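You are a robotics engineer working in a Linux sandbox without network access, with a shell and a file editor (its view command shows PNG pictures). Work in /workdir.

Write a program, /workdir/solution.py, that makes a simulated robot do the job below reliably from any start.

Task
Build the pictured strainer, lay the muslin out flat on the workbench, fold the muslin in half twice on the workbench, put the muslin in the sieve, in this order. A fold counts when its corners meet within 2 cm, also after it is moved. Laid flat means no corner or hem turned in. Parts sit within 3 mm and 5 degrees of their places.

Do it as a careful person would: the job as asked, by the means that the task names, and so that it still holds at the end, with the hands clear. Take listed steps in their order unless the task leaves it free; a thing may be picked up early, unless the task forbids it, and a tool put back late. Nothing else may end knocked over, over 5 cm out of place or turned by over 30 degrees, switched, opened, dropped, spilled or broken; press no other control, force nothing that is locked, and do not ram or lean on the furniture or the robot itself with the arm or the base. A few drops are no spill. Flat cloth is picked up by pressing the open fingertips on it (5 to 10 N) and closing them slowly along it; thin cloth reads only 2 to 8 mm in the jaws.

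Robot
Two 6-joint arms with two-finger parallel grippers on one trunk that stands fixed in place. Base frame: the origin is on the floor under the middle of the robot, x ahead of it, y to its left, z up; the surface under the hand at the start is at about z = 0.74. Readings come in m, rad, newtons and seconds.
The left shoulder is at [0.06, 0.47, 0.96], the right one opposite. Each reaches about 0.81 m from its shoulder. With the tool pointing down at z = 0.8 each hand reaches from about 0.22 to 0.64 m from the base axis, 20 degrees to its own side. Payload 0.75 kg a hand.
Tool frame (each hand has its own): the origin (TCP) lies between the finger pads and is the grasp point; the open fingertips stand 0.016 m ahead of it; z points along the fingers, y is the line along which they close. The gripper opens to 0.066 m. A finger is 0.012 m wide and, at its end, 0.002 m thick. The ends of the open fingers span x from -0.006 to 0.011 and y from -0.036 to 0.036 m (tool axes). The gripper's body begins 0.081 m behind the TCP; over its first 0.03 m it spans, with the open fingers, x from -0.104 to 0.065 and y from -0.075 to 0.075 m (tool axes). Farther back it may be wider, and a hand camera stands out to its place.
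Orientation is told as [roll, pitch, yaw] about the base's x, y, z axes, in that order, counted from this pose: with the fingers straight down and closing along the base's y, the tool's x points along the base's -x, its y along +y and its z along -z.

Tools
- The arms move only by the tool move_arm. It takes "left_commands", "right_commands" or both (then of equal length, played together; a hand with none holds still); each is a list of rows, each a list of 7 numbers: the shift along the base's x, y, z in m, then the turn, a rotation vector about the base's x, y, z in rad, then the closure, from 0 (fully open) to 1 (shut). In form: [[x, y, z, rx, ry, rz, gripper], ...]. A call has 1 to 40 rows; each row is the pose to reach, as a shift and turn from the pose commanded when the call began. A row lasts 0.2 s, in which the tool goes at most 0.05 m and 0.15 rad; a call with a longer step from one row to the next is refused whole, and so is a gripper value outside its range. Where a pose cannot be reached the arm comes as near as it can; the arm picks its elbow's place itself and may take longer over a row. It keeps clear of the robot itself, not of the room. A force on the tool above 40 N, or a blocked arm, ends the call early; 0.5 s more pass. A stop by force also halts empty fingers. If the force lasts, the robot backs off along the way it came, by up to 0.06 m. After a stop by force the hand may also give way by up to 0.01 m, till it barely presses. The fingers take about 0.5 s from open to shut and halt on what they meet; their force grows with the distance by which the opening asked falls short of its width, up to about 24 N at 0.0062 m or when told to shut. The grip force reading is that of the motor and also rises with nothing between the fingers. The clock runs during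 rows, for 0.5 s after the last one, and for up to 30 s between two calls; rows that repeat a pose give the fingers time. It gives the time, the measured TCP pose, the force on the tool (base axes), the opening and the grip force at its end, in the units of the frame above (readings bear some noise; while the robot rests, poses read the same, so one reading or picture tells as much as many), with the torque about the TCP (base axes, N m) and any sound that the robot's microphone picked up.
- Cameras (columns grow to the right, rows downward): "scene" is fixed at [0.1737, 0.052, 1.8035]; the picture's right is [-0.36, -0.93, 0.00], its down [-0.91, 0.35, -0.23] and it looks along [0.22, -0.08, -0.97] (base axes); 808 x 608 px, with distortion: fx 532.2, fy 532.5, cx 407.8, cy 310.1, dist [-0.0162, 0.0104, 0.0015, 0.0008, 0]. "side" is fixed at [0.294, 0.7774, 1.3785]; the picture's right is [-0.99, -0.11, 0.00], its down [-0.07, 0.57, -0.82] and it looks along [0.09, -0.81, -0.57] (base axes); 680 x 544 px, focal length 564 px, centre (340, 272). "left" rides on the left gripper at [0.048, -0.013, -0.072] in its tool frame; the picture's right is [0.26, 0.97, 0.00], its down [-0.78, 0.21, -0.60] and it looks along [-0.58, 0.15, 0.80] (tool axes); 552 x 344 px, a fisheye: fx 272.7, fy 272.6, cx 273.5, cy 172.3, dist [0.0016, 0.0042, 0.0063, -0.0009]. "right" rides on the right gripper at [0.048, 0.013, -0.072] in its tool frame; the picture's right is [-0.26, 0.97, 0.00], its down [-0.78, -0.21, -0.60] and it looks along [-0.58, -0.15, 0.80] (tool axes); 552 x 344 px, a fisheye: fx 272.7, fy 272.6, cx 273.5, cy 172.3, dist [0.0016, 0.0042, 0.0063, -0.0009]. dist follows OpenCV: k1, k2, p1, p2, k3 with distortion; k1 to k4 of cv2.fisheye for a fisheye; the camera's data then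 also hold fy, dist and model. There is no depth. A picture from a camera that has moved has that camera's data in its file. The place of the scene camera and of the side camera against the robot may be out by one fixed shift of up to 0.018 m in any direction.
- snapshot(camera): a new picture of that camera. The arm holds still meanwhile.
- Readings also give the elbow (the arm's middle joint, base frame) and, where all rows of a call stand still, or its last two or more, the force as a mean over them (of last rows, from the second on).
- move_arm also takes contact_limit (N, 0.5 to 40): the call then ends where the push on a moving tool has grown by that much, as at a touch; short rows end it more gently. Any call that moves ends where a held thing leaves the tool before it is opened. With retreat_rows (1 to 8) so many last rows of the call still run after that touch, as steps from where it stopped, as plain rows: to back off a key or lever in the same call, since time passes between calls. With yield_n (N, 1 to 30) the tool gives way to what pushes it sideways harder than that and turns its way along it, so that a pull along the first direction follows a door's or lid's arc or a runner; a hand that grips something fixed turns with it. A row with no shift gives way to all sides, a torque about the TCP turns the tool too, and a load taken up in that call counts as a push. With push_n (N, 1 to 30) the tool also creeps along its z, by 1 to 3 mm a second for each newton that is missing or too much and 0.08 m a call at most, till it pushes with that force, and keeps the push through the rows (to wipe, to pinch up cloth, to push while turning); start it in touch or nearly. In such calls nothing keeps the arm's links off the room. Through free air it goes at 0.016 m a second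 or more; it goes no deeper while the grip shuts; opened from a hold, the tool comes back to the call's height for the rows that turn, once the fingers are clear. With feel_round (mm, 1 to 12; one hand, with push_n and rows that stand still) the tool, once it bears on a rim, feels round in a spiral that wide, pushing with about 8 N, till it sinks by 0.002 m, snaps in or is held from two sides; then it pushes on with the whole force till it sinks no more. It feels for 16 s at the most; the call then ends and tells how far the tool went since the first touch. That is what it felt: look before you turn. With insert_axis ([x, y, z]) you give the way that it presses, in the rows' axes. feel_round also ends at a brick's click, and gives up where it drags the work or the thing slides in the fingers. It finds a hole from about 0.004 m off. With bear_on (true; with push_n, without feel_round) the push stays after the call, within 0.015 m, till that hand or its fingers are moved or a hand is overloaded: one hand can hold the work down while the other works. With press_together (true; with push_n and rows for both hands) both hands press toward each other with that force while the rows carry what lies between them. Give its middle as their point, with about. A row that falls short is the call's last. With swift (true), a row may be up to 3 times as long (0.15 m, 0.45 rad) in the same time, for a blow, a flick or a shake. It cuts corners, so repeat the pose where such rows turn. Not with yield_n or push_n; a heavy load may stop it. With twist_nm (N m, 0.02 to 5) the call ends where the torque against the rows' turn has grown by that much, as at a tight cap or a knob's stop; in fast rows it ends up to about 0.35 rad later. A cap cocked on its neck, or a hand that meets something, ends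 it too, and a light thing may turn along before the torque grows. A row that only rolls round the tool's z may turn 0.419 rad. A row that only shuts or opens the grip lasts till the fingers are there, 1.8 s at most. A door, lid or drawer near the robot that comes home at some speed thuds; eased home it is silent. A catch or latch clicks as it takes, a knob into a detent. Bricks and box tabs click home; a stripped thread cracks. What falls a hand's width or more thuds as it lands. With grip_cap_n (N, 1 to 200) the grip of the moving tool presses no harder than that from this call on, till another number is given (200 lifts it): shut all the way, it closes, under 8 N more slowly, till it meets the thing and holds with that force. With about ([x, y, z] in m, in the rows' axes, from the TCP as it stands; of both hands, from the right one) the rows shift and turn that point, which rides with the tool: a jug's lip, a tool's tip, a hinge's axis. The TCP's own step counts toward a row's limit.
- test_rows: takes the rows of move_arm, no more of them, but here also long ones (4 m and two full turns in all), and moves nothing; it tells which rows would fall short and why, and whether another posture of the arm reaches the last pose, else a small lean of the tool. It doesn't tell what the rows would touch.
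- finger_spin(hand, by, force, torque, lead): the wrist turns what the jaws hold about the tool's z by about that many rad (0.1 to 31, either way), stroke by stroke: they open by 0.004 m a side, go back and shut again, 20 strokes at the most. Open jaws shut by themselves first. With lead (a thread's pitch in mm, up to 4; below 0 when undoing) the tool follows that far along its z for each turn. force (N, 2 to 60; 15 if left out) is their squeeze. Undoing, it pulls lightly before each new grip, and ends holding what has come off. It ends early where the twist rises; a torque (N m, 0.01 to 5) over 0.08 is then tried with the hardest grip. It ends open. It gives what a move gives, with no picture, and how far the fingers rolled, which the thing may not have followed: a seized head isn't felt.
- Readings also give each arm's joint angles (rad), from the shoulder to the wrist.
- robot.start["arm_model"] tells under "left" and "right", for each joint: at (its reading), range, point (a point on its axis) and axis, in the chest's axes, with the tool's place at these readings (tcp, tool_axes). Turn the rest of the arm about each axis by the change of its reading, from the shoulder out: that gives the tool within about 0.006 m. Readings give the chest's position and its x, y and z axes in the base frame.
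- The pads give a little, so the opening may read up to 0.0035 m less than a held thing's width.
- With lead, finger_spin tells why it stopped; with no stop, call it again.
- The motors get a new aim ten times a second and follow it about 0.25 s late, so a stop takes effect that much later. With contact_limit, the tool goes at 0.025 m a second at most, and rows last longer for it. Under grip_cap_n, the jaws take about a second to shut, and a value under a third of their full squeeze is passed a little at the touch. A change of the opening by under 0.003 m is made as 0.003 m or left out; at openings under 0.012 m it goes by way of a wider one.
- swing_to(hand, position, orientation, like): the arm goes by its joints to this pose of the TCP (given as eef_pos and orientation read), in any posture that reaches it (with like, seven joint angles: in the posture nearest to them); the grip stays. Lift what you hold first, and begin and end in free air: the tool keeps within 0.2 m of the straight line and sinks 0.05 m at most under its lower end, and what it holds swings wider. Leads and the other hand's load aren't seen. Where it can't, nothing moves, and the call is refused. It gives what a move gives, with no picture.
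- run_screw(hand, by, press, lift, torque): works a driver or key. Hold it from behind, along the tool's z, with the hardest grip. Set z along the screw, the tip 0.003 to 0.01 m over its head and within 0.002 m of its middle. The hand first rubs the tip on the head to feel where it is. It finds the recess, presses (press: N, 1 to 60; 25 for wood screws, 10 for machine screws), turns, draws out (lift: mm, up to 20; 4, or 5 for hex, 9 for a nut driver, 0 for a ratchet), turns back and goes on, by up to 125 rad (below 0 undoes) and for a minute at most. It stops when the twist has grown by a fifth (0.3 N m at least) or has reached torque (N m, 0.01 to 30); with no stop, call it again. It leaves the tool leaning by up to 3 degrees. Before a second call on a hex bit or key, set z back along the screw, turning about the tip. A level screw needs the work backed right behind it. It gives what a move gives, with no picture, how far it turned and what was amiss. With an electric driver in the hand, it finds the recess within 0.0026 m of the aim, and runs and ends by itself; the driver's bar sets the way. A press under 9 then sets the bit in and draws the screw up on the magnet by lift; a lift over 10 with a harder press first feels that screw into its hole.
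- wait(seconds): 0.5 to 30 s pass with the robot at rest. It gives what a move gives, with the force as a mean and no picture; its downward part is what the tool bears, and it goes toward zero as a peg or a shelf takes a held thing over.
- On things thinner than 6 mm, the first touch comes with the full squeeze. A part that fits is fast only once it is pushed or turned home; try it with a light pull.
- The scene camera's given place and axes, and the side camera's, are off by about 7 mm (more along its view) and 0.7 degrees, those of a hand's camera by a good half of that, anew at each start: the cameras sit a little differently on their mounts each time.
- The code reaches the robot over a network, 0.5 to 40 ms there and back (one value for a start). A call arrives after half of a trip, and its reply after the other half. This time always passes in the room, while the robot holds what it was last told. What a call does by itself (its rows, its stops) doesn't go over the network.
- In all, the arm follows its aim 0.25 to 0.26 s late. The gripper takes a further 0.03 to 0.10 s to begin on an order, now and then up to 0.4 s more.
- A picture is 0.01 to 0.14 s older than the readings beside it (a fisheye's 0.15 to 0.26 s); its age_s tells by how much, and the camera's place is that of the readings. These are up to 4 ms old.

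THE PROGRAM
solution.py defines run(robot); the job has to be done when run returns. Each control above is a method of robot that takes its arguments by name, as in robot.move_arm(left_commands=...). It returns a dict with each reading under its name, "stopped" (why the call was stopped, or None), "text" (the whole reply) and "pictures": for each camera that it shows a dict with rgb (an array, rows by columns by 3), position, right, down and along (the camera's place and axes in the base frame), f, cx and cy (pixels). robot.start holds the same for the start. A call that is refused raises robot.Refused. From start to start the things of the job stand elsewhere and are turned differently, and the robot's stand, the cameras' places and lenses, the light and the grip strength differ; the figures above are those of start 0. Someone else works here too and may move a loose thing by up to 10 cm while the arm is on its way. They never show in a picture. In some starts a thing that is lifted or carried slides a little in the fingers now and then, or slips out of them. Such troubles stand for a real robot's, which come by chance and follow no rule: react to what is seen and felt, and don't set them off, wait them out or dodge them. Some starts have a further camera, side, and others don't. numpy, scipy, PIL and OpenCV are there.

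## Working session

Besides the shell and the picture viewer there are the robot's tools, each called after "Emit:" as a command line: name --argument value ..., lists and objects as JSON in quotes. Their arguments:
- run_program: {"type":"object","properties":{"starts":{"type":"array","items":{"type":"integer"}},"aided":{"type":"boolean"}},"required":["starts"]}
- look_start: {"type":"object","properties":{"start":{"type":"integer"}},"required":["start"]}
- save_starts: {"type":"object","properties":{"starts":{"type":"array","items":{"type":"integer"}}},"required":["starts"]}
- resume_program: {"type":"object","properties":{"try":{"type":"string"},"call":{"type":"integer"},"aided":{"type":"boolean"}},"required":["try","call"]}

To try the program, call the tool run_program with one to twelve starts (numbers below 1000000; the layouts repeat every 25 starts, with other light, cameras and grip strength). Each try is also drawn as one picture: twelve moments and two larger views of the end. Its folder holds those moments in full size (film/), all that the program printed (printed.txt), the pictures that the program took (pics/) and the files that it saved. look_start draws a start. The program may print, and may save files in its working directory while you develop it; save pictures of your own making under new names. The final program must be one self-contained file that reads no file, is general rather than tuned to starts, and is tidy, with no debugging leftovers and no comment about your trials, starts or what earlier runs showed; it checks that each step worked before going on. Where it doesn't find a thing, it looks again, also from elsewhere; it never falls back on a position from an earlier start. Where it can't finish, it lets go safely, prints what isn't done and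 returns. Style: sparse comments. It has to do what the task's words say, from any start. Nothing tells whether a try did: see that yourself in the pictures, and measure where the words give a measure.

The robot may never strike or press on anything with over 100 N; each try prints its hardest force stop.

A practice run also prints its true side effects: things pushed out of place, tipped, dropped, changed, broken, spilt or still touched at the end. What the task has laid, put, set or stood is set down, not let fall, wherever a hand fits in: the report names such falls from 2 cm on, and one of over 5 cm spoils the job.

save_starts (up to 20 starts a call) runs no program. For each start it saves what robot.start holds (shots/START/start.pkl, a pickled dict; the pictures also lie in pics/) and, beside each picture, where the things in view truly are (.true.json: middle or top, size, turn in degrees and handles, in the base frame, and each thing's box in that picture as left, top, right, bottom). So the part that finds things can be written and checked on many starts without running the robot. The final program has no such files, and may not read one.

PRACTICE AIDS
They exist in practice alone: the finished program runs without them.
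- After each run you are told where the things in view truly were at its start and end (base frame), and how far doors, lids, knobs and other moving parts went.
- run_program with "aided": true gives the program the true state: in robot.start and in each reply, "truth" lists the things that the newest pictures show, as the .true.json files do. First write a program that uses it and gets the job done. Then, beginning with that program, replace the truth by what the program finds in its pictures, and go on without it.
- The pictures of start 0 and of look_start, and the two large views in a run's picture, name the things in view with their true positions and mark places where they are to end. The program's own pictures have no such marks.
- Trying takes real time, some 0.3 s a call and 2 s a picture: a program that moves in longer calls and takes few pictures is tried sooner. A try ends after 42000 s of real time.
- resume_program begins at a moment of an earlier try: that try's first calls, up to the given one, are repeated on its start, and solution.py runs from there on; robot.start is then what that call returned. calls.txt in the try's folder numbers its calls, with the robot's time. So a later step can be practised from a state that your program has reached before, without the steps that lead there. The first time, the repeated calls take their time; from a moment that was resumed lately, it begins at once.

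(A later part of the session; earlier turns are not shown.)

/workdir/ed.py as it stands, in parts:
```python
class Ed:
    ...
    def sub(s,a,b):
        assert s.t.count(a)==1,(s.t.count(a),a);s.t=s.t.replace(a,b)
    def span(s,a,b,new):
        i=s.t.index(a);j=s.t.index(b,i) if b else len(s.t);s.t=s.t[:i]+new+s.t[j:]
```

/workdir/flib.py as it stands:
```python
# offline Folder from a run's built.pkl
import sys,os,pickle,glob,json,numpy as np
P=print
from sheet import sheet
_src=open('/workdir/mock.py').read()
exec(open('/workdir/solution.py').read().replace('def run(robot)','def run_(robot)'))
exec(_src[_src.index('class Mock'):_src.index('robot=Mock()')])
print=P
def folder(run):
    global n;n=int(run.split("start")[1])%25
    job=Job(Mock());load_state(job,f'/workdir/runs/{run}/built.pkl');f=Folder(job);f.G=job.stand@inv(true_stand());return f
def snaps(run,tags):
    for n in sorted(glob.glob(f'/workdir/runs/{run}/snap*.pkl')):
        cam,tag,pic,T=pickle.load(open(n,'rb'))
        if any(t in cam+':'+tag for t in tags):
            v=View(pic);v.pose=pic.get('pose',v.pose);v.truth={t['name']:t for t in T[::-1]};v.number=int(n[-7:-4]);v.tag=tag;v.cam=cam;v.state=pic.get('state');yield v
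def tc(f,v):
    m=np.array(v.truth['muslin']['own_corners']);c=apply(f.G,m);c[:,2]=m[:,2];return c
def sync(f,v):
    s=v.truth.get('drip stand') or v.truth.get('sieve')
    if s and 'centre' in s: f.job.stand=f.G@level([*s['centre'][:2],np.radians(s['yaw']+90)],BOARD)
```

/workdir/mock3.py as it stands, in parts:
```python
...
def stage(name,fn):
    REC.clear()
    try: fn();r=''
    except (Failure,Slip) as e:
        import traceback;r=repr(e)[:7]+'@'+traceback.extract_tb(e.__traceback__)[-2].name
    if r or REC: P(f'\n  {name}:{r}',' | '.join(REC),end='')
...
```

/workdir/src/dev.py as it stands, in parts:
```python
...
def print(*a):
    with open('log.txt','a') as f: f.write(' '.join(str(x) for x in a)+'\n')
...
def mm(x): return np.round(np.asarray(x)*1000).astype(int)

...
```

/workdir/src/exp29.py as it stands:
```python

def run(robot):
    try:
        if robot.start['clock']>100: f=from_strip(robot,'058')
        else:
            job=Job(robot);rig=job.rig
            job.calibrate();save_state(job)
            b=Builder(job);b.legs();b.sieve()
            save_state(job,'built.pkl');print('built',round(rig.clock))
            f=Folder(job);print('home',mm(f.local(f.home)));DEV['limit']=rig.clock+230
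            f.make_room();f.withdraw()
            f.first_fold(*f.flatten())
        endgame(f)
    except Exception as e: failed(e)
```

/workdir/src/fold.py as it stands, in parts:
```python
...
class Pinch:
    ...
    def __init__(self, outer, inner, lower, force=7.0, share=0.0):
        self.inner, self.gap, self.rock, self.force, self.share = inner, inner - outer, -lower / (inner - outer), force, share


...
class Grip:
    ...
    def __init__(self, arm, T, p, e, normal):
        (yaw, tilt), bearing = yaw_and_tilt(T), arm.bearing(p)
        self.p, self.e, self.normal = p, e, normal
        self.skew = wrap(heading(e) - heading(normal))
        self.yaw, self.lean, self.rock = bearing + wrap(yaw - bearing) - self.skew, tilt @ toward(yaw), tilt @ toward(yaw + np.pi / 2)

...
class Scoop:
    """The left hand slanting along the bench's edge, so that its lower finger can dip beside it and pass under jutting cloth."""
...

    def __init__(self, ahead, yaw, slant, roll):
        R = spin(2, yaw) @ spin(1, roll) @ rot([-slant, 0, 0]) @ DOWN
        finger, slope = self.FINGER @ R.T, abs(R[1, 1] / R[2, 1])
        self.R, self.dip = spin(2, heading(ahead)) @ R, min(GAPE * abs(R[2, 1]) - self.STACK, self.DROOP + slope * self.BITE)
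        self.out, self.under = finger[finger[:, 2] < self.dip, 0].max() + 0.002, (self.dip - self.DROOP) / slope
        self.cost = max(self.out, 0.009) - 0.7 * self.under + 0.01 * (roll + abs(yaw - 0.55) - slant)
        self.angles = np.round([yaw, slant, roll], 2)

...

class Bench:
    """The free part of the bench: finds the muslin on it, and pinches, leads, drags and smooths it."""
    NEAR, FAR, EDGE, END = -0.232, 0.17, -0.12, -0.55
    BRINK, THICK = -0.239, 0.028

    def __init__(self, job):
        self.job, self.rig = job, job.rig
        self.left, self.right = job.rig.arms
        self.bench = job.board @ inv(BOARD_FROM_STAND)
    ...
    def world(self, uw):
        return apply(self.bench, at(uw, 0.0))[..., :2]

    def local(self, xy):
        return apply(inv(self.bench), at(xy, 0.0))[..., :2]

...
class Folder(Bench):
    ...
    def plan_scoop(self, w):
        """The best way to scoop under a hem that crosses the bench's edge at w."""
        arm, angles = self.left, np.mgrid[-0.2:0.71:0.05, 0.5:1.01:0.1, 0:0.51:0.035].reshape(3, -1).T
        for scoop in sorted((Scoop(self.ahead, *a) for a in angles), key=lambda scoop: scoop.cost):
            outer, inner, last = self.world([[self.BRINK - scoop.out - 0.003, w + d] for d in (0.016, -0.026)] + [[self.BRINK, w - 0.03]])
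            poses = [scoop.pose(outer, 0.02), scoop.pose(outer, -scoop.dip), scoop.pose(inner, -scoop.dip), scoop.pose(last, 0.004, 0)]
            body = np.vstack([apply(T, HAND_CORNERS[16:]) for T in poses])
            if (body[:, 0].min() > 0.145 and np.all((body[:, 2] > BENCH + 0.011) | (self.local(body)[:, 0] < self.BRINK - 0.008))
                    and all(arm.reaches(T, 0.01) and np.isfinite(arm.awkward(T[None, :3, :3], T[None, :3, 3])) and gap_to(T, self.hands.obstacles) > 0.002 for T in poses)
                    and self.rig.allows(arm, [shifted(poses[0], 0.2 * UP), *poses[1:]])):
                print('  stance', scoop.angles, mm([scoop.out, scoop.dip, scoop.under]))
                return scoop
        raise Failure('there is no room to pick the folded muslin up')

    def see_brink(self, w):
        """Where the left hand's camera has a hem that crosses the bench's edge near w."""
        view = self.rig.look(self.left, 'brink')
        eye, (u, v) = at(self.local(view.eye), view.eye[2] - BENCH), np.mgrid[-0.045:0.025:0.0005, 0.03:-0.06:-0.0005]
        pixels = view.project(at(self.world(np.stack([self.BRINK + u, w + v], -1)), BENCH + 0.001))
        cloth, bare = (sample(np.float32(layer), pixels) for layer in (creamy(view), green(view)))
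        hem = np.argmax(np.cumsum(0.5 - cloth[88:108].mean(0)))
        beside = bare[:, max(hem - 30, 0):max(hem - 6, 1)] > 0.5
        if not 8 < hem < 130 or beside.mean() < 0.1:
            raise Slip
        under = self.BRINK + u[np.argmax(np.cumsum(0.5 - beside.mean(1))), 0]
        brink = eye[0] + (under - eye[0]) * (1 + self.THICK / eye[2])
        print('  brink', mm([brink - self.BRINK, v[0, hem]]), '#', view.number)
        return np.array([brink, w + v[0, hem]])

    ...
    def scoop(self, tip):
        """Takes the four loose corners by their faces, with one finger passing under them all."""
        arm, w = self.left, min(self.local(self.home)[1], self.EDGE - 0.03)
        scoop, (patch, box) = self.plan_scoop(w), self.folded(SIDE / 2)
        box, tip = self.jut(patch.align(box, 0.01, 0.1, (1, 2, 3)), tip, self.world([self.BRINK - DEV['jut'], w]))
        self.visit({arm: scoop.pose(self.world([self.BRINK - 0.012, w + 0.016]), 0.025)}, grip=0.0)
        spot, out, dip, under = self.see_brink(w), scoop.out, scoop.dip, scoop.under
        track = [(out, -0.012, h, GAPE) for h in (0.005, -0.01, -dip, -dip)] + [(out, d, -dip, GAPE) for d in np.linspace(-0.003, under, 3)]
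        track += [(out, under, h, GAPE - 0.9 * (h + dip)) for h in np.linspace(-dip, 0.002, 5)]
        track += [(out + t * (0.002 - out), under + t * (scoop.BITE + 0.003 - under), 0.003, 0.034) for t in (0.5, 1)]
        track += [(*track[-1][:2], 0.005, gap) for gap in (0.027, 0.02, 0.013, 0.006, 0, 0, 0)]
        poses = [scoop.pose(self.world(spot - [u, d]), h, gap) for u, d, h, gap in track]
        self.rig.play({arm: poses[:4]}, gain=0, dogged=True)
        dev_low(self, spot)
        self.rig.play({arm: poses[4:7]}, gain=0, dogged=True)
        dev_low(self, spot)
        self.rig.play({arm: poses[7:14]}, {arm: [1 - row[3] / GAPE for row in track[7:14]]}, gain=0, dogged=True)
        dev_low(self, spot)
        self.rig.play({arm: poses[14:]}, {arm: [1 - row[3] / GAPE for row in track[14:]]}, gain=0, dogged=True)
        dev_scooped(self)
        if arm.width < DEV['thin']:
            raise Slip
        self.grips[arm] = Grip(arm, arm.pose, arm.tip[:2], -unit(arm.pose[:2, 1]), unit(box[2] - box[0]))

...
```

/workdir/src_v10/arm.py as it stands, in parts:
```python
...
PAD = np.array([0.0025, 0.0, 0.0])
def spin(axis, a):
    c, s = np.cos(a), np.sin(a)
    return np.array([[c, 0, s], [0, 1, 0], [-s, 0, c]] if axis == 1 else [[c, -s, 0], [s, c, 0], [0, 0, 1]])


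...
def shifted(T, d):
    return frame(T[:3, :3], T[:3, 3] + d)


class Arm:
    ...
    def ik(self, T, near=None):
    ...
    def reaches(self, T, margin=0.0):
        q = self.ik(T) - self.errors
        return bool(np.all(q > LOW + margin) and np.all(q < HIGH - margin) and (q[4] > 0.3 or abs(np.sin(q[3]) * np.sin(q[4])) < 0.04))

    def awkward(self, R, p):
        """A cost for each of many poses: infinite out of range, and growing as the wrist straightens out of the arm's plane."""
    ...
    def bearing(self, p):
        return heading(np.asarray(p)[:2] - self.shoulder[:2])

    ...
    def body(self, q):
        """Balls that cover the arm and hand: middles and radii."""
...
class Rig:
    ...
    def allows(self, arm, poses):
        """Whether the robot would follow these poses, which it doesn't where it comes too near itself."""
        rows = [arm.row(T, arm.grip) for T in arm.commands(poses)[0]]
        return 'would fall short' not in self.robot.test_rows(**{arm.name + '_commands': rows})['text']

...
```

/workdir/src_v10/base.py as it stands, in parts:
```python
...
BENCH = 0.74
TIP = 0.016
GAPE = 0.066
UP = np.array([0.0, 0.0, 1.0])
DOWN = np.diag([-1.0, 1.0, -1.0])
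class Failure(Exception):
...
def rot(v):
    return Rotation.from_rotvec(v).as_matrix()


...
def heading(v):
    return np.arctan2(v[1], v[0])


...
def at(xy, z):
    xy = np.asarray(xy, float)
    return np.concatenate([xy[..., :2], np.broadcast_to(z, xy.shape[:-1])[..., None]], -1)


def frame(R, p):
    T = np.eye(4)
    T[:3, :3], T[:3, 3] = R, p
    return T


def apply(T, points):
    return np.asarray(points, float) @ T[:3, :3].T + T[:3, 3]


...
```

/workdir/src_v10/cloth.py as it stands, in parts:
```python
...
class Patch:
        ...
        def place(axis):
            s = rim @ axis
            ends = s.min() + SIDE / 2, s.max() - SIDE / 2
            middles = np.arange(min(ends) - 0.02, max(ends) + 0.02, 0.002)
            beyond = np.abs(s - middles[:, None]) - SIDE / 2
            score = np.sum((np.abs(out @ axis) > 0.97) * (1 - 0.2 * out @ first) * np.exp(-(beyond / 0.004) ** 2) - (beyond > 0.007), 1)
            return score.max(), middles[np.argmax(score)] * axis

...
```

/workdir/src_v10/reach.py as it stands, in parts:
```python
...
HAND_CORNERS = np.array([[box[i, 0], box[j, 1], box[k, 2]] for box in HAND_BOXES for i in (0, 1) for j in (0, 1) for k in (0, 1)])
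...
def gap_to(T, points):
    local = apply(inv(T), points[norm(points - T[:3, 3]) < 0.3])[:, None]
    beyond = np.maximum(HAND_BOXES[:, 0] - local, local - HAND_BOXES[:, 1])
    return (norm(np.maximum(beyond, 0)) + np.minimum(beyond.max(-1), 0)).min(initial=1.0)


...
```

```bash
cd /workdir && cat mock3.py mock3_stages.py m3.sh && cat t54.py
```

```text
# kinematic test of the cloth pipeline on all layouts with synthetic silhouettes
import sys,os,pickle,glob,json,time,numpy as np
src=open('/workdir/mock.py').read();P=print
exec(open('/workdir/solution.py').read().replace('def run(robot)','def run_(robot)'))
exec(src[src.index('class Mock'):src.index('robot=Mock()')])
os.makedirs('/tmp/mock_start0',exist_ok=True);os.chdir('/tmp/mock_start0')
for name in [k for k in list(globals()) if k.startswith('dev_')]: globals()[name]=lambda *a,**k:None
Rig.look=lambda *a,**k:None
Bench.close_up=lambda *a,**k:None
def poly(f,pts):
    m=np.zeros(f.plan.shape,np.uint8);cv2.fillPoly(m,[np.int32(f.plan.cell(f.home+np.array(pts)@[-f.leftward,f.ahead]))],1);return Patch(f.plan,m>0,1.0-m)
def rect(f,a,b): return poly(f,[[0,0],[a,0],[a,b],[0,b]])
REC=[]
_send=Rig.play
def play(self,plans,*a,**k):
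    fr=sys._getframe(1)
    while fr.f_code.co_name in('move','go','travel','lead'): fr=fr.f_back
    who=fr.f_code.co_name+('<'+fr.f_back.f_code.co_name if fr.f_code.co_name in('visit','draw','hoist') else '')
    N=len(next(iter(plans.values())));out={}
    for i in range(N):
        Ts=[plans[x][i] if x in plans else x.pose for x in self.arms];g=hand_gaps(Ts[0][None],Ts[1][None])[0,0]
        if g<.004: out['gap']=min(out.get('gap',(9,)),(round(g*1000),i,N))
        for x,T in zip(self.arms,Ts):
            if x not in plans: continue
            X,_,Z=apply(T,HAND_CORNERS[8:]).T;q=x.ik(T)
            for key,v in (('obs',gap_to(T,OBS)),('stand',np.maximum(X-.147,Z-.89).min()),('bench',Z.min()-BENCH+.004)):
                if v<0: out[x.name[0]+key]=min(out.get(x.name[0]+key,(9,)),(round(v*1000),i,N))
            for j in np.flatnonzero((q<LOW-.02)|(q>HIGH+.03)): out[x.name[0]+'q%d'%j]=(i,N)
            if i and abs(wrap(q[3]-x.ik(plans[x][i-1])[3],np.pi))>.6: out[x.name[0]+'sing']=(i,N)
    if out: REC.append(who+' '+' '.join(k+str(v).replace(' ','') for k,v in out.items()))
    return _send(self,plans,*a,**k)
def stage(name,fn):
    REC.clear()
    try: fn();r=''
    except (Failure,Slip) as e:
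        import traceback;r=repr(e)[:7]+'@'+traceback.extract_tb(e.__traceback__)[-2].name
    if r or REC: P(f'\n  {name}:{r}',' | '.join(REC),end='')
for n in map(int,sys.argv[1:]):
    robot=Mock();job=Job(robot);T={t['name']:t for t in json.load(open(f'/workdir/shots/{n}/pics/000_scene.true.json'))['things']};S=T['drip stand']
    job.stand=level([*S['centre'][:2],wrap(np.radians(S['yaw']),np.pi/2)],BOARD);job.board=job.stand@BOARD_FROM_STAND;job.rig.scene_pose=View(robot.start['pictures']['scene']).pose
    job.stand=job.stand@level([*eval(os.environ.get("SH","0,0")),0]);Rig.play=_send;job.park();f=Folder(job);OBS=f.hands.obstacles;Rig.play=play;t0=time.time()
    P(n,mm(f.local(f.home)),end='');flat_=rect(f,SIDE,SIDE);box=flat_.square(f.leftward-f.ahead);Bench.silhouette=lambda *a:flat_
    def fs():
        if sys._getframe(1).f_code.co_name=='make_room': P(' room',end='');job.stand=job.stand@level([.045,.045,0]);f.hands.obstacles=f.obstacles()
    f.follow_strainer=fs;OBS=OBS[OBS[:,2]>BENCH+.1];f.make_room();OBS=f.hands.obstacles
    flat_=rect(f,SIDE,SIDE);box=flat_.square(f.leftward-f.ahead);f.withdraw()
    exec(open('/workdir/mock3_stages.py').read())
    P(f' t{time.time()-t0:.0f}')
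true_corners=lambda f:np.zeros((4,3));side=lambda *a:0
ALL=os.environ.get('ALL')
for hand in [h for h in (1,-1) if ALL and (f.edge_from_home(flat_,box,h) or P(' noedge',h,end=''))]:
    stage(f'lay{hand}',lambda:(f.take_edge(f.edge_from_home(flat_,box,hand)),f.lay(),f.put_down()))
stage('iron',lambda:(f.iron(flat_,box,.12),f.bring_home(box+[.03,-.03]),f.bring_home(box+[-.03,0]),f.slide([f.home+[.12,-.08],f.home+[.015,-.015]],.013),f.withdraw()))
tri=poly(f,[[0,0],[.13,.04],[.26,0],[.13,.19]]);f.see=lambda *a:tri
for t in (-1,1,0) if ALL else (): stage(f'spread{t}',lambda:(f.spread(t,TOP_LAYER),f.put_down()))
job.rig.allows=lambda *a:True;f.see_brink=lambda w:np.array([f.BRINK,w]);print=lambda *a:P(*a,end='') if a[0].strip() in('stance','ROOM') else 0
Patch.align=lambda s,b,*a:b;flat_.flaws=lambda *a:np.zeros(4);first=f.leftward-f.ahead
if ALL: stage('f1',lambda:f.first_fold(f.edge_from_home(flat_,box,1),box))
def folded(w):
    p=rect(f,w,SIDE/2);return p,p.quad(first)
f.folded=folded;V=View(robot.start['pictures']['scene']);Rig.look=lambda *a,**k:V;creamy=lambda v:np.zeros(v.rgb.shape[:2],np.float32)
stage('f2',f.second_fold)
dev_tips=lambda f,t:P(' rock',round(np.arcsin(-f.left.pose[2,1]),2),np.round(f.left.q[3:],1),end='') if t=='down' else 0
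stage('carry',lambda:(f.scoop(f.home),f.carry(),f.withdraw()))
#!/bin/bash
cd /workdir; timeout 550 python3 mock3.py $(seq 0 12) > /tmp/a.txt 2>&1 & timeout 550 python3 mock3.py $(seq 13 24) > /tmp/b.txt 2>&1; wait; cat /tmp/a.txt /tmp/b.txt | tr -s ' ' | cut -c1-${W:-250}
from flib import *
F=np.array([[x * (0.0065 + 0.42 * back), y * (0.002 + 0.28 * back), -back] for x in (-1, 1) for y in (0, 1) for back in np.arange(0, 0.06, 0.002)])
xs=[]
for n in range(25):
    T={t['name']:t for t in json.load(open(f'/workdir/shots/{n}/pics/000_scene.true.json'))['things']};S=T['drip stand'];a=wrap(np.radians(S['yaw']),np.pi/2)
    xs.append(apply(level([*S['centre'][:2],a]),[-.239,-.16,0])[0])
P(np.sort(mm(xs)))
for edge in (.225,.24,.26,.28,.31):
  out=[]
  for s in (.6,.7,.8,.9,1.0,1.1):
    best=None
    for yaw in np.arange(-.2,.81,.05):
      for roll in np.arange(-.3,.6,.025):
        R=spin(2,yaw)@spin(1,roll)@rot([-s,0,0])@DOWN
        slope=abs(R[1,1]/R[2,1]);dip=min(GAPE*abs(R[2,1])-.019,.008+.02*slope)
        f=F@R.T;o=f[f[:,2]<dip,0].max()+.002
        B=np.vstack([apply(frame(R,np.array([edge-u,0,h])-R@[0,g/2,TIP]),HAND_CORNERS[16:]) for u,h,g in((o+.003,-dip,GAPE),(0.003,.004,0))])
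        if np.maximum(B[:,0]-.147,B[:,2]-.15).min()>0 and np.maximum(B[:,2]-.012,edge-.005-B[:,0]).min()>0:
            c=o+.01*abs(roll)
            if best is None or c<best[0]: best=c,f'{s}: y{yaw:.2f} r{roll:.2f} o{mm(o)} d{mm(dip)} b{mm((dip-.008)/slope)}'
    out.append(best[1] if best else '-')
  P(edge,' | '.join(out))
```

```bash
cd /workdir && cat src/cloth.py src/job.py smoke.py flib.py
```

```text
SIDE = 0.272


def cross(a, b):
    return a[..., 0] * b[..., 1] - a[..., 1] * b[..., 0]


def turned(v, a):
    return v @ spin(2, a)[:2, :2].T


def line_through(points):
    fit = cv2.fitLine(np.float32(points * 1000), cv2.DIST_L1, 0, 0.01, 0.01).ravel().astype(float)
    return fit[2:] / 1000, fit[:2]


def meeting(first, second):
    (p, d), (q, e) = first, second
    return p + d * cross(q - p, e) / (cross(d, e) or 1e-9)


def creamy(view):
    """How much each pixel looks like the muslin rather than the bench, the wood or the robot."""
    a, b, light = tints(view).transpose(2, 0, 1)
    return ramp(a, 0.04, 0.18) * ramp(a - 0.5 * b, 0.44, 0.36) * ramp(light - 3 * b, -1.1, -0.7)


def green(view):
    return ramp(tints(view)[..., 0], 0.13, 0.07)


def largest(mask):
    labels, n = ndimage.label(cv2.morphologyEx(mask.astype(np.uint8), cv2.MORPH_OPEN, np.ones((3, 3), np.uint8)))
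    return ndimage.binary_fill_holes(labels == 1 + np.argmax(np.bincount(labels.ravel())[1:])) if n else None


class Corner:
    """A point of a silhouette, the direction into the cloth, the outline's turn there, and the slant at which to pinch it."""

    def __init__(self, p, inward, turn=np.pi / 2, slant=0.0):
        self.p, self.inward, self.turn, self.slant = p, inward, turn, slant

    def slanted(self, slant):
        return Corner(self.p, self.inward, self.turn, slant)


class Patch:
    """The muslin's silhouette, as an anticlockwise line of points a millimetre apart; free marks those beside bare bench."""

    def __init__(self, plan, mask, bare):
        self.plan, self.mask, self.bare, self.area = plan, np.float32(mask), np.float32(bare * ~mask), mask.sum() * plan.step ** 2
        self.middle = plan.world(np.argwhere(mask).mean(0)[::-1])
        rim = max(cv2.findContours(mask.astype(np.uint8), cv2.RETR_EXTERNAL, cv2.CHAIN_APPROX_NONE)[0], key=len)[:, 0]
        rim = ndimage.gaussian_filter1d(plan.world(rim), 1.5, axis=0, mode='wrap')
        rim = rim if cross(rim, np.roll(rim, -1, 0)).sum() > 0 else rim[::-1]
        rim = np.vstack([rim, rim[:1]])
        run = np.r_[0, np.cumsum(norm(np.diff(rim, axis=0)))]
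        self.rim = np.stack([np.interp(np.arange(0, run[-1], 0.001), run, rim[:, k]) for k in (0, 1)], -1)
        self.along = unit(np.roll(self.rim, -4, 0) - np.roll(self.rim, 4, 0))
        outside = self.rim + 0.005 * self.along[:, ::-1] * [1, -1]
        self.free = sample(self.bare, plan.cell(outside)[None], cv2.BORDER_CONSTANT)[0] > 0.5

    def corners(self, n=15, least=0.5):
        back, ahead = np.roll(self.rim, n, 0) - self.rim, np.roll(self.rim, -n, 0) - self.rim
        turn = np.arctan2(cross(-back, ahead), np.sum(-back * ahead, -1))
        peaks = np.flatnonzero((turn == ndimage.maximum_filter1d(turn, 2 * n - 5, mode='wrap')) & (turn > least))
        return [Corner(self.rim[i], unit(unit(back[i]) + unit(ahead[i])), turn[i]) for i in peaks]

    def edge(self, a, b, reach, trim=0.15):
        """The points of the outline that run along the middle of a line."""
        way = unit(b - a)
        share = (self.rim - a) @ way / norm(b - a)
        return self.rim[self.free & (np.abs(share - 0.5) < 0.5 - trim) & (np.abs(cross(way, self.rim - a)) < reach) & (self.along @ way > 0.8)]

    def quad(self, first):
        """Where the four sides would meet if they ran on straight, anticlockwise from the corner that lies furthest one way."""
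        box = cv2.boxPoints(cv2.minAreaRect(np.float32(self.rim * 1000))).astype(float) / 1000
        box = box if cross(box[1] - box[0], box[2] - box[1]) > 0 else box[::-1]
        box, lines = np.roll(box, -np.argmax(box @ first), 0), []
        for a, b in zip(box, np.roll(box, -1, 0)):
            points = self.edge(a, b, 0.05)
            lines.append(line_through(points if len(points) > 30 else np.array([a, b])))
        return np.array([meeting(lines[k], lines[k - 1]) for k in range(4)])

    def square(self, first):
        """The square that the cloth would fill if it lay flat, anticlockwise from the corner that lies furthest one way."""
        rim, out = self.rim[::3], self.along[::3, ::-1] * [1, -1]

        def place(axis):
            s = rim @ axis
            ends = s.min() + SIDE / 2, s.max() - SIDE / 2
            middles = np.arange(min(ends) - 0.02, max(ends) + 0.02, 0.002)
            beyond = np.abs(s - middles[:, None]) - SIDE / 2
            score = np.sum((np.abs(out @ axis) > 0.97) * (1 - 0.2 * out @ first) * np.exp(-(beyond / 0.004) ** 2) - (beyond > 0.007), 1)
            return score.max(), middles[np.argmax(score)] * axis

        angles = np.radians(np.arange(180))
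        scores, middles = zip(*map(place, toward(angles).T))
        k = np.argmax(np.add(scores[:90], scores[90:]))
        middle, axes = middles[k] + middles[k + 90], SIDE / 2 * toward(angles[[k, k + 90]]).T

        def shape(x):
            return np.array([[1 + x[3], x[5] + x[2]], [x[5] - x[2], 1 + x[4]]]) @ axes

        def beyond(x):
            return (np.abs((rim - middle - x[:2]) @ inv(shape(x))).max(1) - 1) * SIDE / 2

        x, _ = solve(beyond, np.zeros(6), [0.01, 0.01, 0.05, 0.01, 0.01, 0.006], np.full(len(rim), 8e3), 0.005)
        box = middle + x[:2] + np.array([[1, 1], [-1, 1], [-1, -1], [1, -1]]) @ shape(x)
        return np.roll(box, -np.argmax(box @ first), 0)

    def align(self, box, reach, turn=1e-4, sides=(0, 1, 2, 3)):
        """A box moved so that some of its sides lie on the outline."""
        rows, misses, middle = [np.zeros(3)], [0.0], box.mean(0)
        for k in sides:
            points, normal = self.edge(box[k], box[k - 3], reach, 0.07), turned(unit(box[k - 3] - box[k]), np.pi / 2)
            rows += [[*normal, cross(p - middle, normal)] for p in points]
            misses += list((points - box[k]) @ normal)
        x, rows = np.zeros(3), np.array(rows)
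        for scale in (reach, 0.005):
            x, _ = solve(lambda x: rows @ x - misses, x, [reach / 2, reach / 2, turn], np.full(len(rows), 2e4), scale)
        return middle + x[:2] + turned(box - middle, x[2])

    def flaws(self, box, reach=SIDE / 2):
        """For each corner of a box, the side of a square as large as what the cloth lacks or has too much near it."""
        cells = np.stack(np.meshgrid(*[np.arange(-0.02, reach, 0.001)] * 2), -1)
        depth, out = cells.min(-1), []
        for k, p in enumerate(box):
            sides = box[[k - 1, k - 3]] - p
            filled, bare = (sample(layer, self.plan.cell(p + cells @ unit(sides))) for layer in (self.mask, self.bare))
            wrong = bare * (depth > 0.003 + 0.02 * cells.max(-1)) + filled * (depth < -0.005)
            out.append(0.001 * np.sqrt(np.sum(wrong * np.all(cells < norm(sides) / 2, -1))))
        return np.array(out)

    def tip(self, p, inward):
        """The outermost point of the outline along a line through p."""
        return Corner(self.rim[np.argmin((self.rim - p) @ inward + 0.7 * np.abs(cross(inward, self.rim - p)))], inward)

    def tips(self, quad):
        return [self.tip(p, unit(unit(quad[k - 1] - p) + unit(quad[k - 3] - p))) for k, p in enumerate(quad)]

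    def bluntness(self, corner):
        """How far a corner stays short of where the hems on either side of it would meet."""
        around = np.roll(self.rim, -np.argmin(norm(self.rim - corner.p)), 0)
        return (corner.p - meeting(line_through(around[18:50]), line_through(around[-50:-18]))) @ corner.inward

    def confirm(self, corner):
        """A corner from another picture, as this one has it if it shows it well."""
        seen = self.tip(corner.p, corner.inward)
        around = np.argmin(norm(self.rim - seen.p)) + np.arange(-5, 6)
        close = norm(seen.p - corner.p) < (0.012 if corner.turn == np.pi / 2 else 0.006)
        return Corner(seen.p, corner.inward, corner.turn, corner.slant) if close and self.free[around % len(self.free)].mean() > 0.7 else corner


class Job:
    def __init__(self, robot):
        self.rig = Rig(robot)
        self.left, self.right = self.rig.arms
        self.stand = self.board = None

    def rest(self, arm):
        return frame(rotz(arm.side * 0.2) @ DOWN, [0.22, arm.side * 0.55, 1.1])

    def park(self, *arms):
        arms = [arm for arm in arms or self.rig.arms if apart(arm.pose, self.rest(arm))[0] > 0.03 or not arm.synced]
        paths = {arm: [shifted(arm.pose, max(1.0 - arm.p[2], 0) * UP), self.rest(arm)] for arm in arms if arm.synced or arm.p[2] < 0.97}
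        if paths:
            self.rig.move(paths, step=0.048)
        for arm in arms:
            if not arm.synced:
                self.rig.swing(arm, self.rest(arm))

    def calibrate(self):
        for _ in range(3):
            self.park()
            self.rig.scene_pose = None
            scene = self.rig.look()
            stand, seen = find_stand(scene)
            if seen < 0.45:
                continue
            survey = Survey(self.rig, scene, stand)
            for arm in self.rig.arms:
                good = survey.calibrate(arm)
                self.park(arm)
                if not good:
                    break
            else:
                self.stand, self.board = survey.part(0, survey.x), survey.part(1, survey.x)
                self.survey = survey
                return
        raise Failure('the drip stand was not found')

    def relocate(self):
        """Parks the hands and follows the stand and the board if they have been moved."""
        self.park()
        view = self.rig.look()
        near = locate(view, STAND_EDGES, flat(self.stand), BOARD, 0.009, 0.06)
        stand, seen = near if near[1] > 0.55 else max(near, find_stand(view), key=lambda fit: fit[1])
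        if seen > 0.4 and norm(apply(stand, STAND_EDGES.points) - apply(self.stand, STAND_EDGES.points)).max() > 0.003:
            self.stand = stand
        board, sure = locate(view, BOARD_EDGES, flat(self.board), BOARD, 0.009, 0.06)
        if sure < 0.5:
            board, sure = locate(view, BOARD_EDGES, flat(self.stand @ BOARD_FROM_STAND), BOARD, 0.03, 0.15)
        trace_build('relocate', seen, sure, (stand - self.stand)[:2, 3] * 1000, (board - self.board)[:2, 3] * 1000)
        if sure > 0.5 and apart(board, self.board)[0] > 0.003:
            self.board = board
# runs the cloth pipeline on recorded pictures (by tag) with mock kinematics, to catch exceptions
from flib import *
import random,traceback,collections
os.makedirs('/tmp/mock_start0',exist_ok=True);os.chdir('/tmp/mock_start0')
run=sys.argv[1];f=folder(run);pool=collections.defaultdict(list)
for r in sys.argv[1:]:
    for v in snaps(r,[':']): pool[v.cam,v.tag].append(v);pool[v.cam,None].append(v)
alias={'folded':'strip'};cnt=collections.Counter()
def look(self,arm=None,tag=''):
    cam=arm.name if arm else 'scene';tag=tag or sys._getframe(1).f_code.co_name;fr=sys._getframe(2)
    if tag=='folded' and not pool[cam,tag]: tag='strip' if fr.f_locals['width']>.2 else 'packet'
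    L=pool[cam,tag] or pool[cam,None];v=L[cnt[cam,tag]%len(L)];cnt[cam,tag]+=1;LOG.append(1)
    if isinstance(v.truth,dict): v.truth=list(v.truth.values())
    note_truth(v.truth);return v
Rig.look=look;side=lambda *a:0;f.rig.allows=lambda *a:True
OUT=[];print=lambda *a:OUT.append(' '.join(map(str,a)))
Job_=Job;job=f.job;job.calibrate=job.park;Job=lambda r:job;Builder.legs=Builder.sieve=lambda s:None
run_(job.rig.robot)
P(' '.join(o.split()[0] if not o.startswith(('FAIL','SLIP')) else '\n'+o[:300]+'\n' for o in OUT))
# offline Folder from a run's built.pkl
import sys,os,pickle,glob,json,numpy as np
P=print
from sheet import sheet
_src=open('/workdir/mock.py').read()
exec(open('/workdir/solution.py').read().replace('def run(robot)','def run_(robot)'))
exec(_src[_src.index('class Mock'):_src.index('robot=Mock()')])
print=P
def folder(run):
    global n;n=int(run.split("start")[1])%25
    job=Job(Mock());load_state(job,f'/workdir/runs/{run}/built.pkl');f=Folder(job);f.G=job.stand@inv(true_stand());return f
def snaps(run,tags):
    for n in sorted(glob.glob(f'/workdir/runs/{run}/snap*.pkl')):
        cam,tag,pic,T=pickle.load(open(n,'rb'))
        if any(t in cam+':'+tag for t in tags):
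            v=View(pic);v.pose=pic.get('pose',v.pose);v.truth={t['name']:t for t in T[::-1]};v.number=int(n[-7:-4]);v.tag=tag;v.cam=cam;v.state=pic.get('state');yield v
def tc(f,v):
    m=np.array(v.truth['muslin']['own_corners']);c=apply(f.G,m);c[:,2]=m[:,2];return c
def sync(f,v):
    s=v.truth.get('drip stand') or v.truth.get('sieve')
    if s and 'centre' in s: f.job.stand=f.G@level([*s['centre'][:2],np.radians(s['yaw']+90)],BOARD)
```

```bash
cd /workdir && cat > e5.py <<'EOF'
from ed import *
with Ed('fold.py') as e:
    e.span('''    def __init__(self, ahead, yaw, slant, roll):''','''class Bench:''','''    def __init__(self, arm, place, ahead, slant, roll):
        self.arm, self.R = arm, spin(1, roll) @ rot([-slant, 0, 0]) @ DOWN
        R = spin(2, -heading(ahead)) @ self.pose(place, 0.0)[:3, :3]
        finger, slope = self.FINGER @ R.T, abs(R[1, 1] / R[2, 1])
        self.dip = min(GAPE * abs(R[2, 1]) - self.STACK, self.DROOP + slope * self.BITE)
        self.out, self.under = finger[finger[:, 2] < self.dip, 0].max() + 0.002, (self.dip - self.DROOP) / slope
        self.cost = max(self.out, 0.009) - 0.7 * self.under + 0.01 * (roll - slant)
        self.angles = np.round([heading(R[:, 1]) - np.pi / 2, slant, roll], 2)

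    def pose(self, xy, height, opening=GAPE):
        """The hand's pose with its lower fingertip at a place. The fingers stay in the arm's plane, as the wrist is nearly straight."""
        T = frame(self.R, at(xy, 0.0))
        for _ in range(3):
            R = spin(2, self.arm.bearing(apply(T, -PAD)) - heading(self.R[:, 2])) @ self.R
            T = frame(R, at(xy, BENCH + height) - R @ [0, opening / 2, TIP])
        return T


''')
    e.sub('''        arm, angles = self.left, np.mgrid[-0.2:0.71:0.05, 0.5:1.01:0.1, 0:0.51:0.035].reshape(3, -1).T
        for scoop in sorted((Scoop(self.ahead, *a) for a in angles), key=lambda scoop: scoop.cost):''','''        arm, angles = self.left, np.mgrid[0.5:1.01:0.025, -0.1:0.61:0.025].reshape(2, -1).T
        for scoop in sorted((Scoop(arm, self.world([self.BRINK, w]), self.ahead, *a) for a in angles), key=lambda scoop: scoop.cost):''')
    e.sub('''(body[:, 0].min() > 0.145 and''','''(np.all((body[:, 0] > 0.145) | (body[:, 2] > 0.89)) and''')
    e.sub('''arm.reaches(T, 0.01) and np.isfinite(arm.awkward(T[None, :3, :3], T[None, :3, 3])) and gap_to''','''arm.reaches(T, 0.01) and gap_to''')
EOF
cat ed.py; python3 e5.py && ./mk.sh src/dev.py src/exp29.py && sed -n 36,62p src/fold.py && cat > mock3_stages.py <<'EOF'
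job.rig.allows=lambda *a:True;print=lambda *a:P(*a,end='')
P(' x',mm(f.world([f.BRINK,-.16])),end='')
stage('s',lambda:f.plan_scoop(min(f.local(f.home)[1], f.EDGE - 0.03)))
EOF
./m3.sh
```

```text
class Ed:
    def __init__(s,name): s.name='/workdir/src/'+name;s.t=open(s.name).read()
    def __enter__(s): return s
    def __exit__(s,e,*a):
        if not e: open(s.name,'w').write(s.t)
    def sub(s,a,b):
        assert s.t.count(a)==1,(s.t.count(a),a);s.t=s.t.replace(a,b)
    def span(s,a,b,new):
        i=s.t.index(a);j=s.t.index(b,i) if b else len(s.t);s.t=s.t[:i]+new+s.t[j:]
        skew = self.skew * np.sign(way @ self.normal)
        self.e = turned(way, np.clip(skew, -0.5, 0.5))
        return self.yaw + skew, turned(np.array([self.lean, self.rock]), self.yaw + skew)


class Scoop:
    """The left hand slanting along the bench's edge, so that its lower finger can dip beside it and pass under jutting cloth."""
    JUT, BITE, DROOP, STACK = 0.023, 0.02, 0.009, 0.019
    FINGER = np.array([[x * (0.0065 + 0.42 * back), y * (0.002 + 0.28 * back), -back] for x in (-1, 1) for y in (0, 1) for back in np.arange(0, 0.06, 0.002)])

    def __init__(self, arm, place, ahead, slant, roll):
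        self.arm, self.R = arm, spin(1, roll) @ rot([-slant, 0, 0]) @ DOWN
        R = spin(2, -heading(ahead)) @ self.pose(place, 0.0)[:3, :3]
        finger, slope = self.FINGER @ R.T, abs(R[1, 1] / R[2, 1])
        self.dip = min(GAPE * abs(R[2, 1]) - self.STACK, self.DROOP + slope * self.BITE)
        self.out, self.under = finger[finger[:, 2] < self.dip, 0].max() + 0.002, (self.dip - self.DROOP) / slope
        self.cost = max(self.out, 0.009) - 0.7 * self.under + 0.01 * (roll - slant)
        self.angles = np.round([heading(R[:, 1]) - np.pi / 2, slant, roll], 2)

    def pose(self, xy, height, opening=GAPE):
        """The hand's pose with its lower fingertip at a place. The fingers stay in the arm's plane, as the wrist is nearly straight."""
        T = frame(self.R, at(xy, 0.0))
        for _ in range(3):
            R = spin(2, self.arm.bearing(apply(T, -PAD)) - heading(self.R[:, 2])) @ self.R
            T = frame(R, at(xy, BENCH + height) - R @ [0, opening / 2, TIP])
        return T

0 [-208 -166] room x [ 242 -132] stance [0.73 0.8 0.22] [14 24 20] t0
1 [-216 -142] room x [ 291 -154] stance [ 0.23 1. -0.1 ] [ 9 22 20] t0
2 [-216 -238] x [296 81] stance [ 0.29 1. -0.1 ] [ 8 22 20] t0
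3 [-216 -142] room x [ 311 -150] stance [ 0.34 1. -0.02] [11 21 20] t0
4 [-188 -182] x [261 -49] stance [0.86 0.8 0.28] [11 23 20] t0
5 [-192 -182] x [253 15] stance [0.77 0.8 0.18] [ 9 23 20] t0
6 [-216 -142] room x [ 259 -176] stance [0.59 0.78 0.18] [16 26 20] t0
7 [-212 -154] room x [ 266 -134] stance [0.71 0.85 0.2 ] [13 23 20] t0
8 [-212 -158] room x [ 258 -111] stance [0.84 0.8 0.22] [ 9 23 20] t0
9 [-212 -142] room x [ 223 -169]
 s:Failure@<lambda> t0
10 [-188 -182] x [241 -62] stance [0.65 0.72 0.18] [14 24 16] t0
11 [-192 -206] x [261 22] stance [0.88 0.8 0.25] [ 9 22 20] t0
12 [-216 -142] room x [ 251 -144] stance [0.84 0.8 0.22] [ 9 23 20] t0
13 [-188 -182] x [251 -49] stance [0.6 0.78 0.18] [16 26 20] t0
14 [-208 -202] x [266 35] stance [0.77 0.8 0.18] [ 9 23 20] t0
15 [-216 -142] room x [ 274 -177] stance [0.6 0.95 0.15] [14 21 20] t0
16 [-212 -206] x [261 40] stance [0.88 0.8 0.25] [ 9 22 20] t0
17 [-188 -182] x [270 -54] stance [0.68 0.82 0.2 ] [14 24 20] t0
18 [-188 -182] room x [239 -99] stance [0.68 0.7 0.2 ] [14 23 14] t0
19 [-200 -174] room x [ 248 -112] stance [0.7 0.78 0.2 ] [14 25 20] t0
20 [-196 -182] x [252 32] stance [0.74 0.8 0.15] [ 9 24 20] t0
21 [-192 -202] x [239 -59] stance [0.62 0.7 0.18] [14 23 14] t0
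22 [-212 -154] room x [ 249 -107] stance [0.74 0.8 0.15] [ 9 24 20] t0
23 [-204 -186] x [279 -37] stance [0.54 0.92 0.12] [15 22 20] t0
24 [-192 -182] room x [249 -77] stance [0.94 0.8 0.3 ] [ 9 22 20] t0
```

```bash
cd /workdir && cat > e6.py <<'EOF'
from ed import *
with Ed('fold.py') as e:
    e.span('''    JUT, BITE, DROOP, STACK =''','''    FINGER = np''','''    JUT, BITE, DROOP, STACK = 0.023, 0.026, 0.009, 0.019
''')
    e.span('''    def __init__(self, arm, place, ahead, slant, roll):''','''class Bench:''','''    def __init__(self, arm, place, ahead, slant, roll, swerve):
        self.arm, self.R, self.swerve = arm, spin(1, roll) @ rot([-slant, 0, 0]) @ DOWN, swerve
        R = spin(2, -heading(ahead)) @ self.pose(place, 0.0)[:3, :3]
        finger = self.FINGER @ R.T
        self.dip = min(-GAPE * R[2, 1] - self.STACK, self.DROOP - self.BITE * R[2, 2])
        bite = (self.DROOP - self.dip) / R[2, 2]
        self.out, self.under = finger[finger[:, 2] < self.dip, 0].max() + 0.002, -bite * R[1, 2]
        self.cost = 0.6 * max(self.out, 0.009) - bite + 0.01 * (abs(roll) + abs(swerve) - slant)
        self.angles = np.round([heading(R[:, 1]) - np.pi / 2, slant, roll, swerve], 2)

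    def pose(self, xy, height, opening=GAPE):
        """The hand's pose with its lower fingertip at a place. It turns with the arm's plane, as the wrist may be nearly straight."""
        T = frame(self.R, at(xy, 0.0))
        for _ in range(3):
            R = spin(2, self.arm.bearing(apply(T, -PAD)) + self.swerve - heading(self.R[:, 2])) @ self.R
            T = frame(R, at(xy, BENCH + height) - R @ [0, opening / 2, TIP])
        return T


''')
    e.span('''        arm, angles = self.left, np.mgrid[0.5:1.01''','''    def see_brink''','''        arm, angles, nearest = self.left, np.mgrid[0.5:1.01:0.04, -0.1:0.41:0.05, -0.7:0.01:0.1].reshape(3, -1).T, 0.145
        for scoop in sorted((Scoop(arm, self.world([self.BRINK, w]), self.ahead, *a) for a in angles), key=lambda scoop: scoop.cost):
            outer, inner, last = self.world([[self.BRINK - scoop.out - 0.003, w + d] for d in (0.016, -0.026)] + [[self.BRINK, w - 0.03]])
            poses = np.array([scoop.pose(outer, 0.02), scoop.pose(outer, -scoop.dip), scoop.pose(inner, -scoop.dip), scoop.pose(last, 0.004, 0)])
            body = np.vstack([apply(T, HAND_CORNERS[16:]) for T in poses])
            room = body[body[:, 2] < 0.89, 0].min()
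            if (room > nearest and np.all((body[:, 2] > BENCH + 0.011) | (self.local(body)[:, 0] < self.BRINK - 0.008))
                    and np.isfinite(arm.awkward(poses[:, :3, :3], poses[:, :3, 3])).all() and min(gap_to(T, self.hands.obstacles) for T in poses) > 0.002):
                if self.rig.allows(arm, [shifted(poses[0], 0.2 * UP), *poses[1:]]):
                    print('  stance', scoop.angles, mm([scoop.out, scoop.dip, scoop.under, room]), arm.ik(poses[2])[3:].round(2))
                    return scoop
                print('  refused', scoop.angles, mm(room))
                nearest = room + 0.002
        raise Failure('there is no room to pick the folded muslin up')

''')
    e.sub('''under + t * (scoop.BITE + 0.003 - under)''','''under + t * 0.005''')
EOF
python3 e6.py && ./mk.sh src/dev.py src/exp29.py && ./m3.sh
```

```text
0 [-208 -166] room x [ 242 -132] stance [0.68 0.78 0.2 0. ] [ 15 26 17 146] [-0. 0.11 -1.85] t0
1 [-216 -142] room x [ 291 -154] stance [0.45 0.98 0. 0. ] [ 8 23 19 167] [ 0. -0.13 -1.57] t0
2 [-216 -238] x [296 81] stance [0.52 0.98 0. 0. ] [ 8 23 19 148] [ 0. -0.54 -1.57] t0
3 [-216 -142] room x [ 311 -150] stance [0.39 0.98 0. 0. ] [ 11 23 20 178] [ 0. -0.11 -1.57] t0
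4 [-188 -182] x [261 -49] stance [0.62 0.78 0.15 0. ] [ 14 27 17 161] [ 0. -0.06 -1.78] t0
5 [-192 -182] x [253 15] stance [0.72 0.78 0.15 0. ] [ 10 27 17 154] [ 0. -0.24 -1.78] t0
6 [-216 -142] room x [ 259 -176] stance [0.54 0.78 0.15 0. ] [ 17 27 18 156] [-0. 0.26 -1.78] t0
7 [-212 -154] room x [ 266 -134] stance [0.3 0.82 0. 0. ] [ 15 27 18 148] [-0. 0.07 -1.57] t0
8 [-212 -158] room x [ 258 -111] stance [0.39 0.78 0. 0. ] [ 13 27 17 146] [-0. 0.07 -1.57] t0
9 [-212 -142] room x [ 223 -169] stance [ 0.68 0.58 0.25 -0.2 ] [ 14 16 5 146] [-0.26 0.56 -1.59] t0
10 [-188 -182] x [241 -62] stance [0.6 0.7 0.15 0. ] [ 14 23 12 145] [-0. 0.1 -1.8] t0
11 [-192 -206] x [261 22] stance [0.68 0.78 0.15 0. ] [ 11 27 17 161] [ 0. -0.19 -1.78] t0
12 [-216 -142] room x [ 251 -144] stance [0.69 0.78 0.15 0. ] [ 11 27 17 156] [-0. 0.12 -1.78] t0
13 [-188 -182] x [251 -49] stance [0.55 0.78 0.15 0. ] [ 16 27 18 150] [ 0. -0.07 -1.78] t0
14 [-208 -202] x [266 35] stance [0.72 0.78 0.15 0. ] [ 10 27 16 165] [ 0. -0.23 -1.78] t0
15 [-216 -142] room x [ 274 -177] stance [0.38 0.82 0.05 0. ] [ 16 27 18 156] [-0. 0.23 -1.64] t0
16 [-212 -206] x [261 40] stance [0.68 0.78 0.15 0. ] [ 11 27 17 160] [ 0. -0.23 -1.78] t0
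17 [-188 -182] x [270 -54] stance [0.37 0.82 0.05 0. ] [ 16 27 18 146] [ 0. -0.08 -1.64] t0
18 [-188 -182] room x [239 -99] stance [0.68 0.7 0.2 0. ] [ 14 23 12 145] [-0. 0.2 -1.88] t0
19 [-200 -174] room x [ 248 -112] stance [0.6 0.78 0.15 0. ] [ 15 27 17 149] [-0. 0.09 -1.78] t0
20 [-196 -182] x [252 32] stance [0.74 0.78 0.15 0. ] [ 9 27 16 150] [ 0. -0.29 -1.78] t0
21 [-192 -202] x [239 -59] stance [0.58 0.66 0.15 0. ] [ 14 21 9 146] [-0. 0.23 -1.81] t0
22 [-212 -154] room x [ 249 -107] stance [0.74 0.78 0.15 0. ] [ 9 27 16 151] [-0. 0.01 -1.78] t0
23 [-204 -186] x [279 -37] stance [0.38 0.82 0.05 0. ] [ 16 27 18 152] [ 0. -0.11 -1.64] t0
24 [-192 -182] room x [249 -77] stance [0.65 0.78 0.15 0. ] [ 13 27 17 151] [-0. 0.01 -1.78] t0
```

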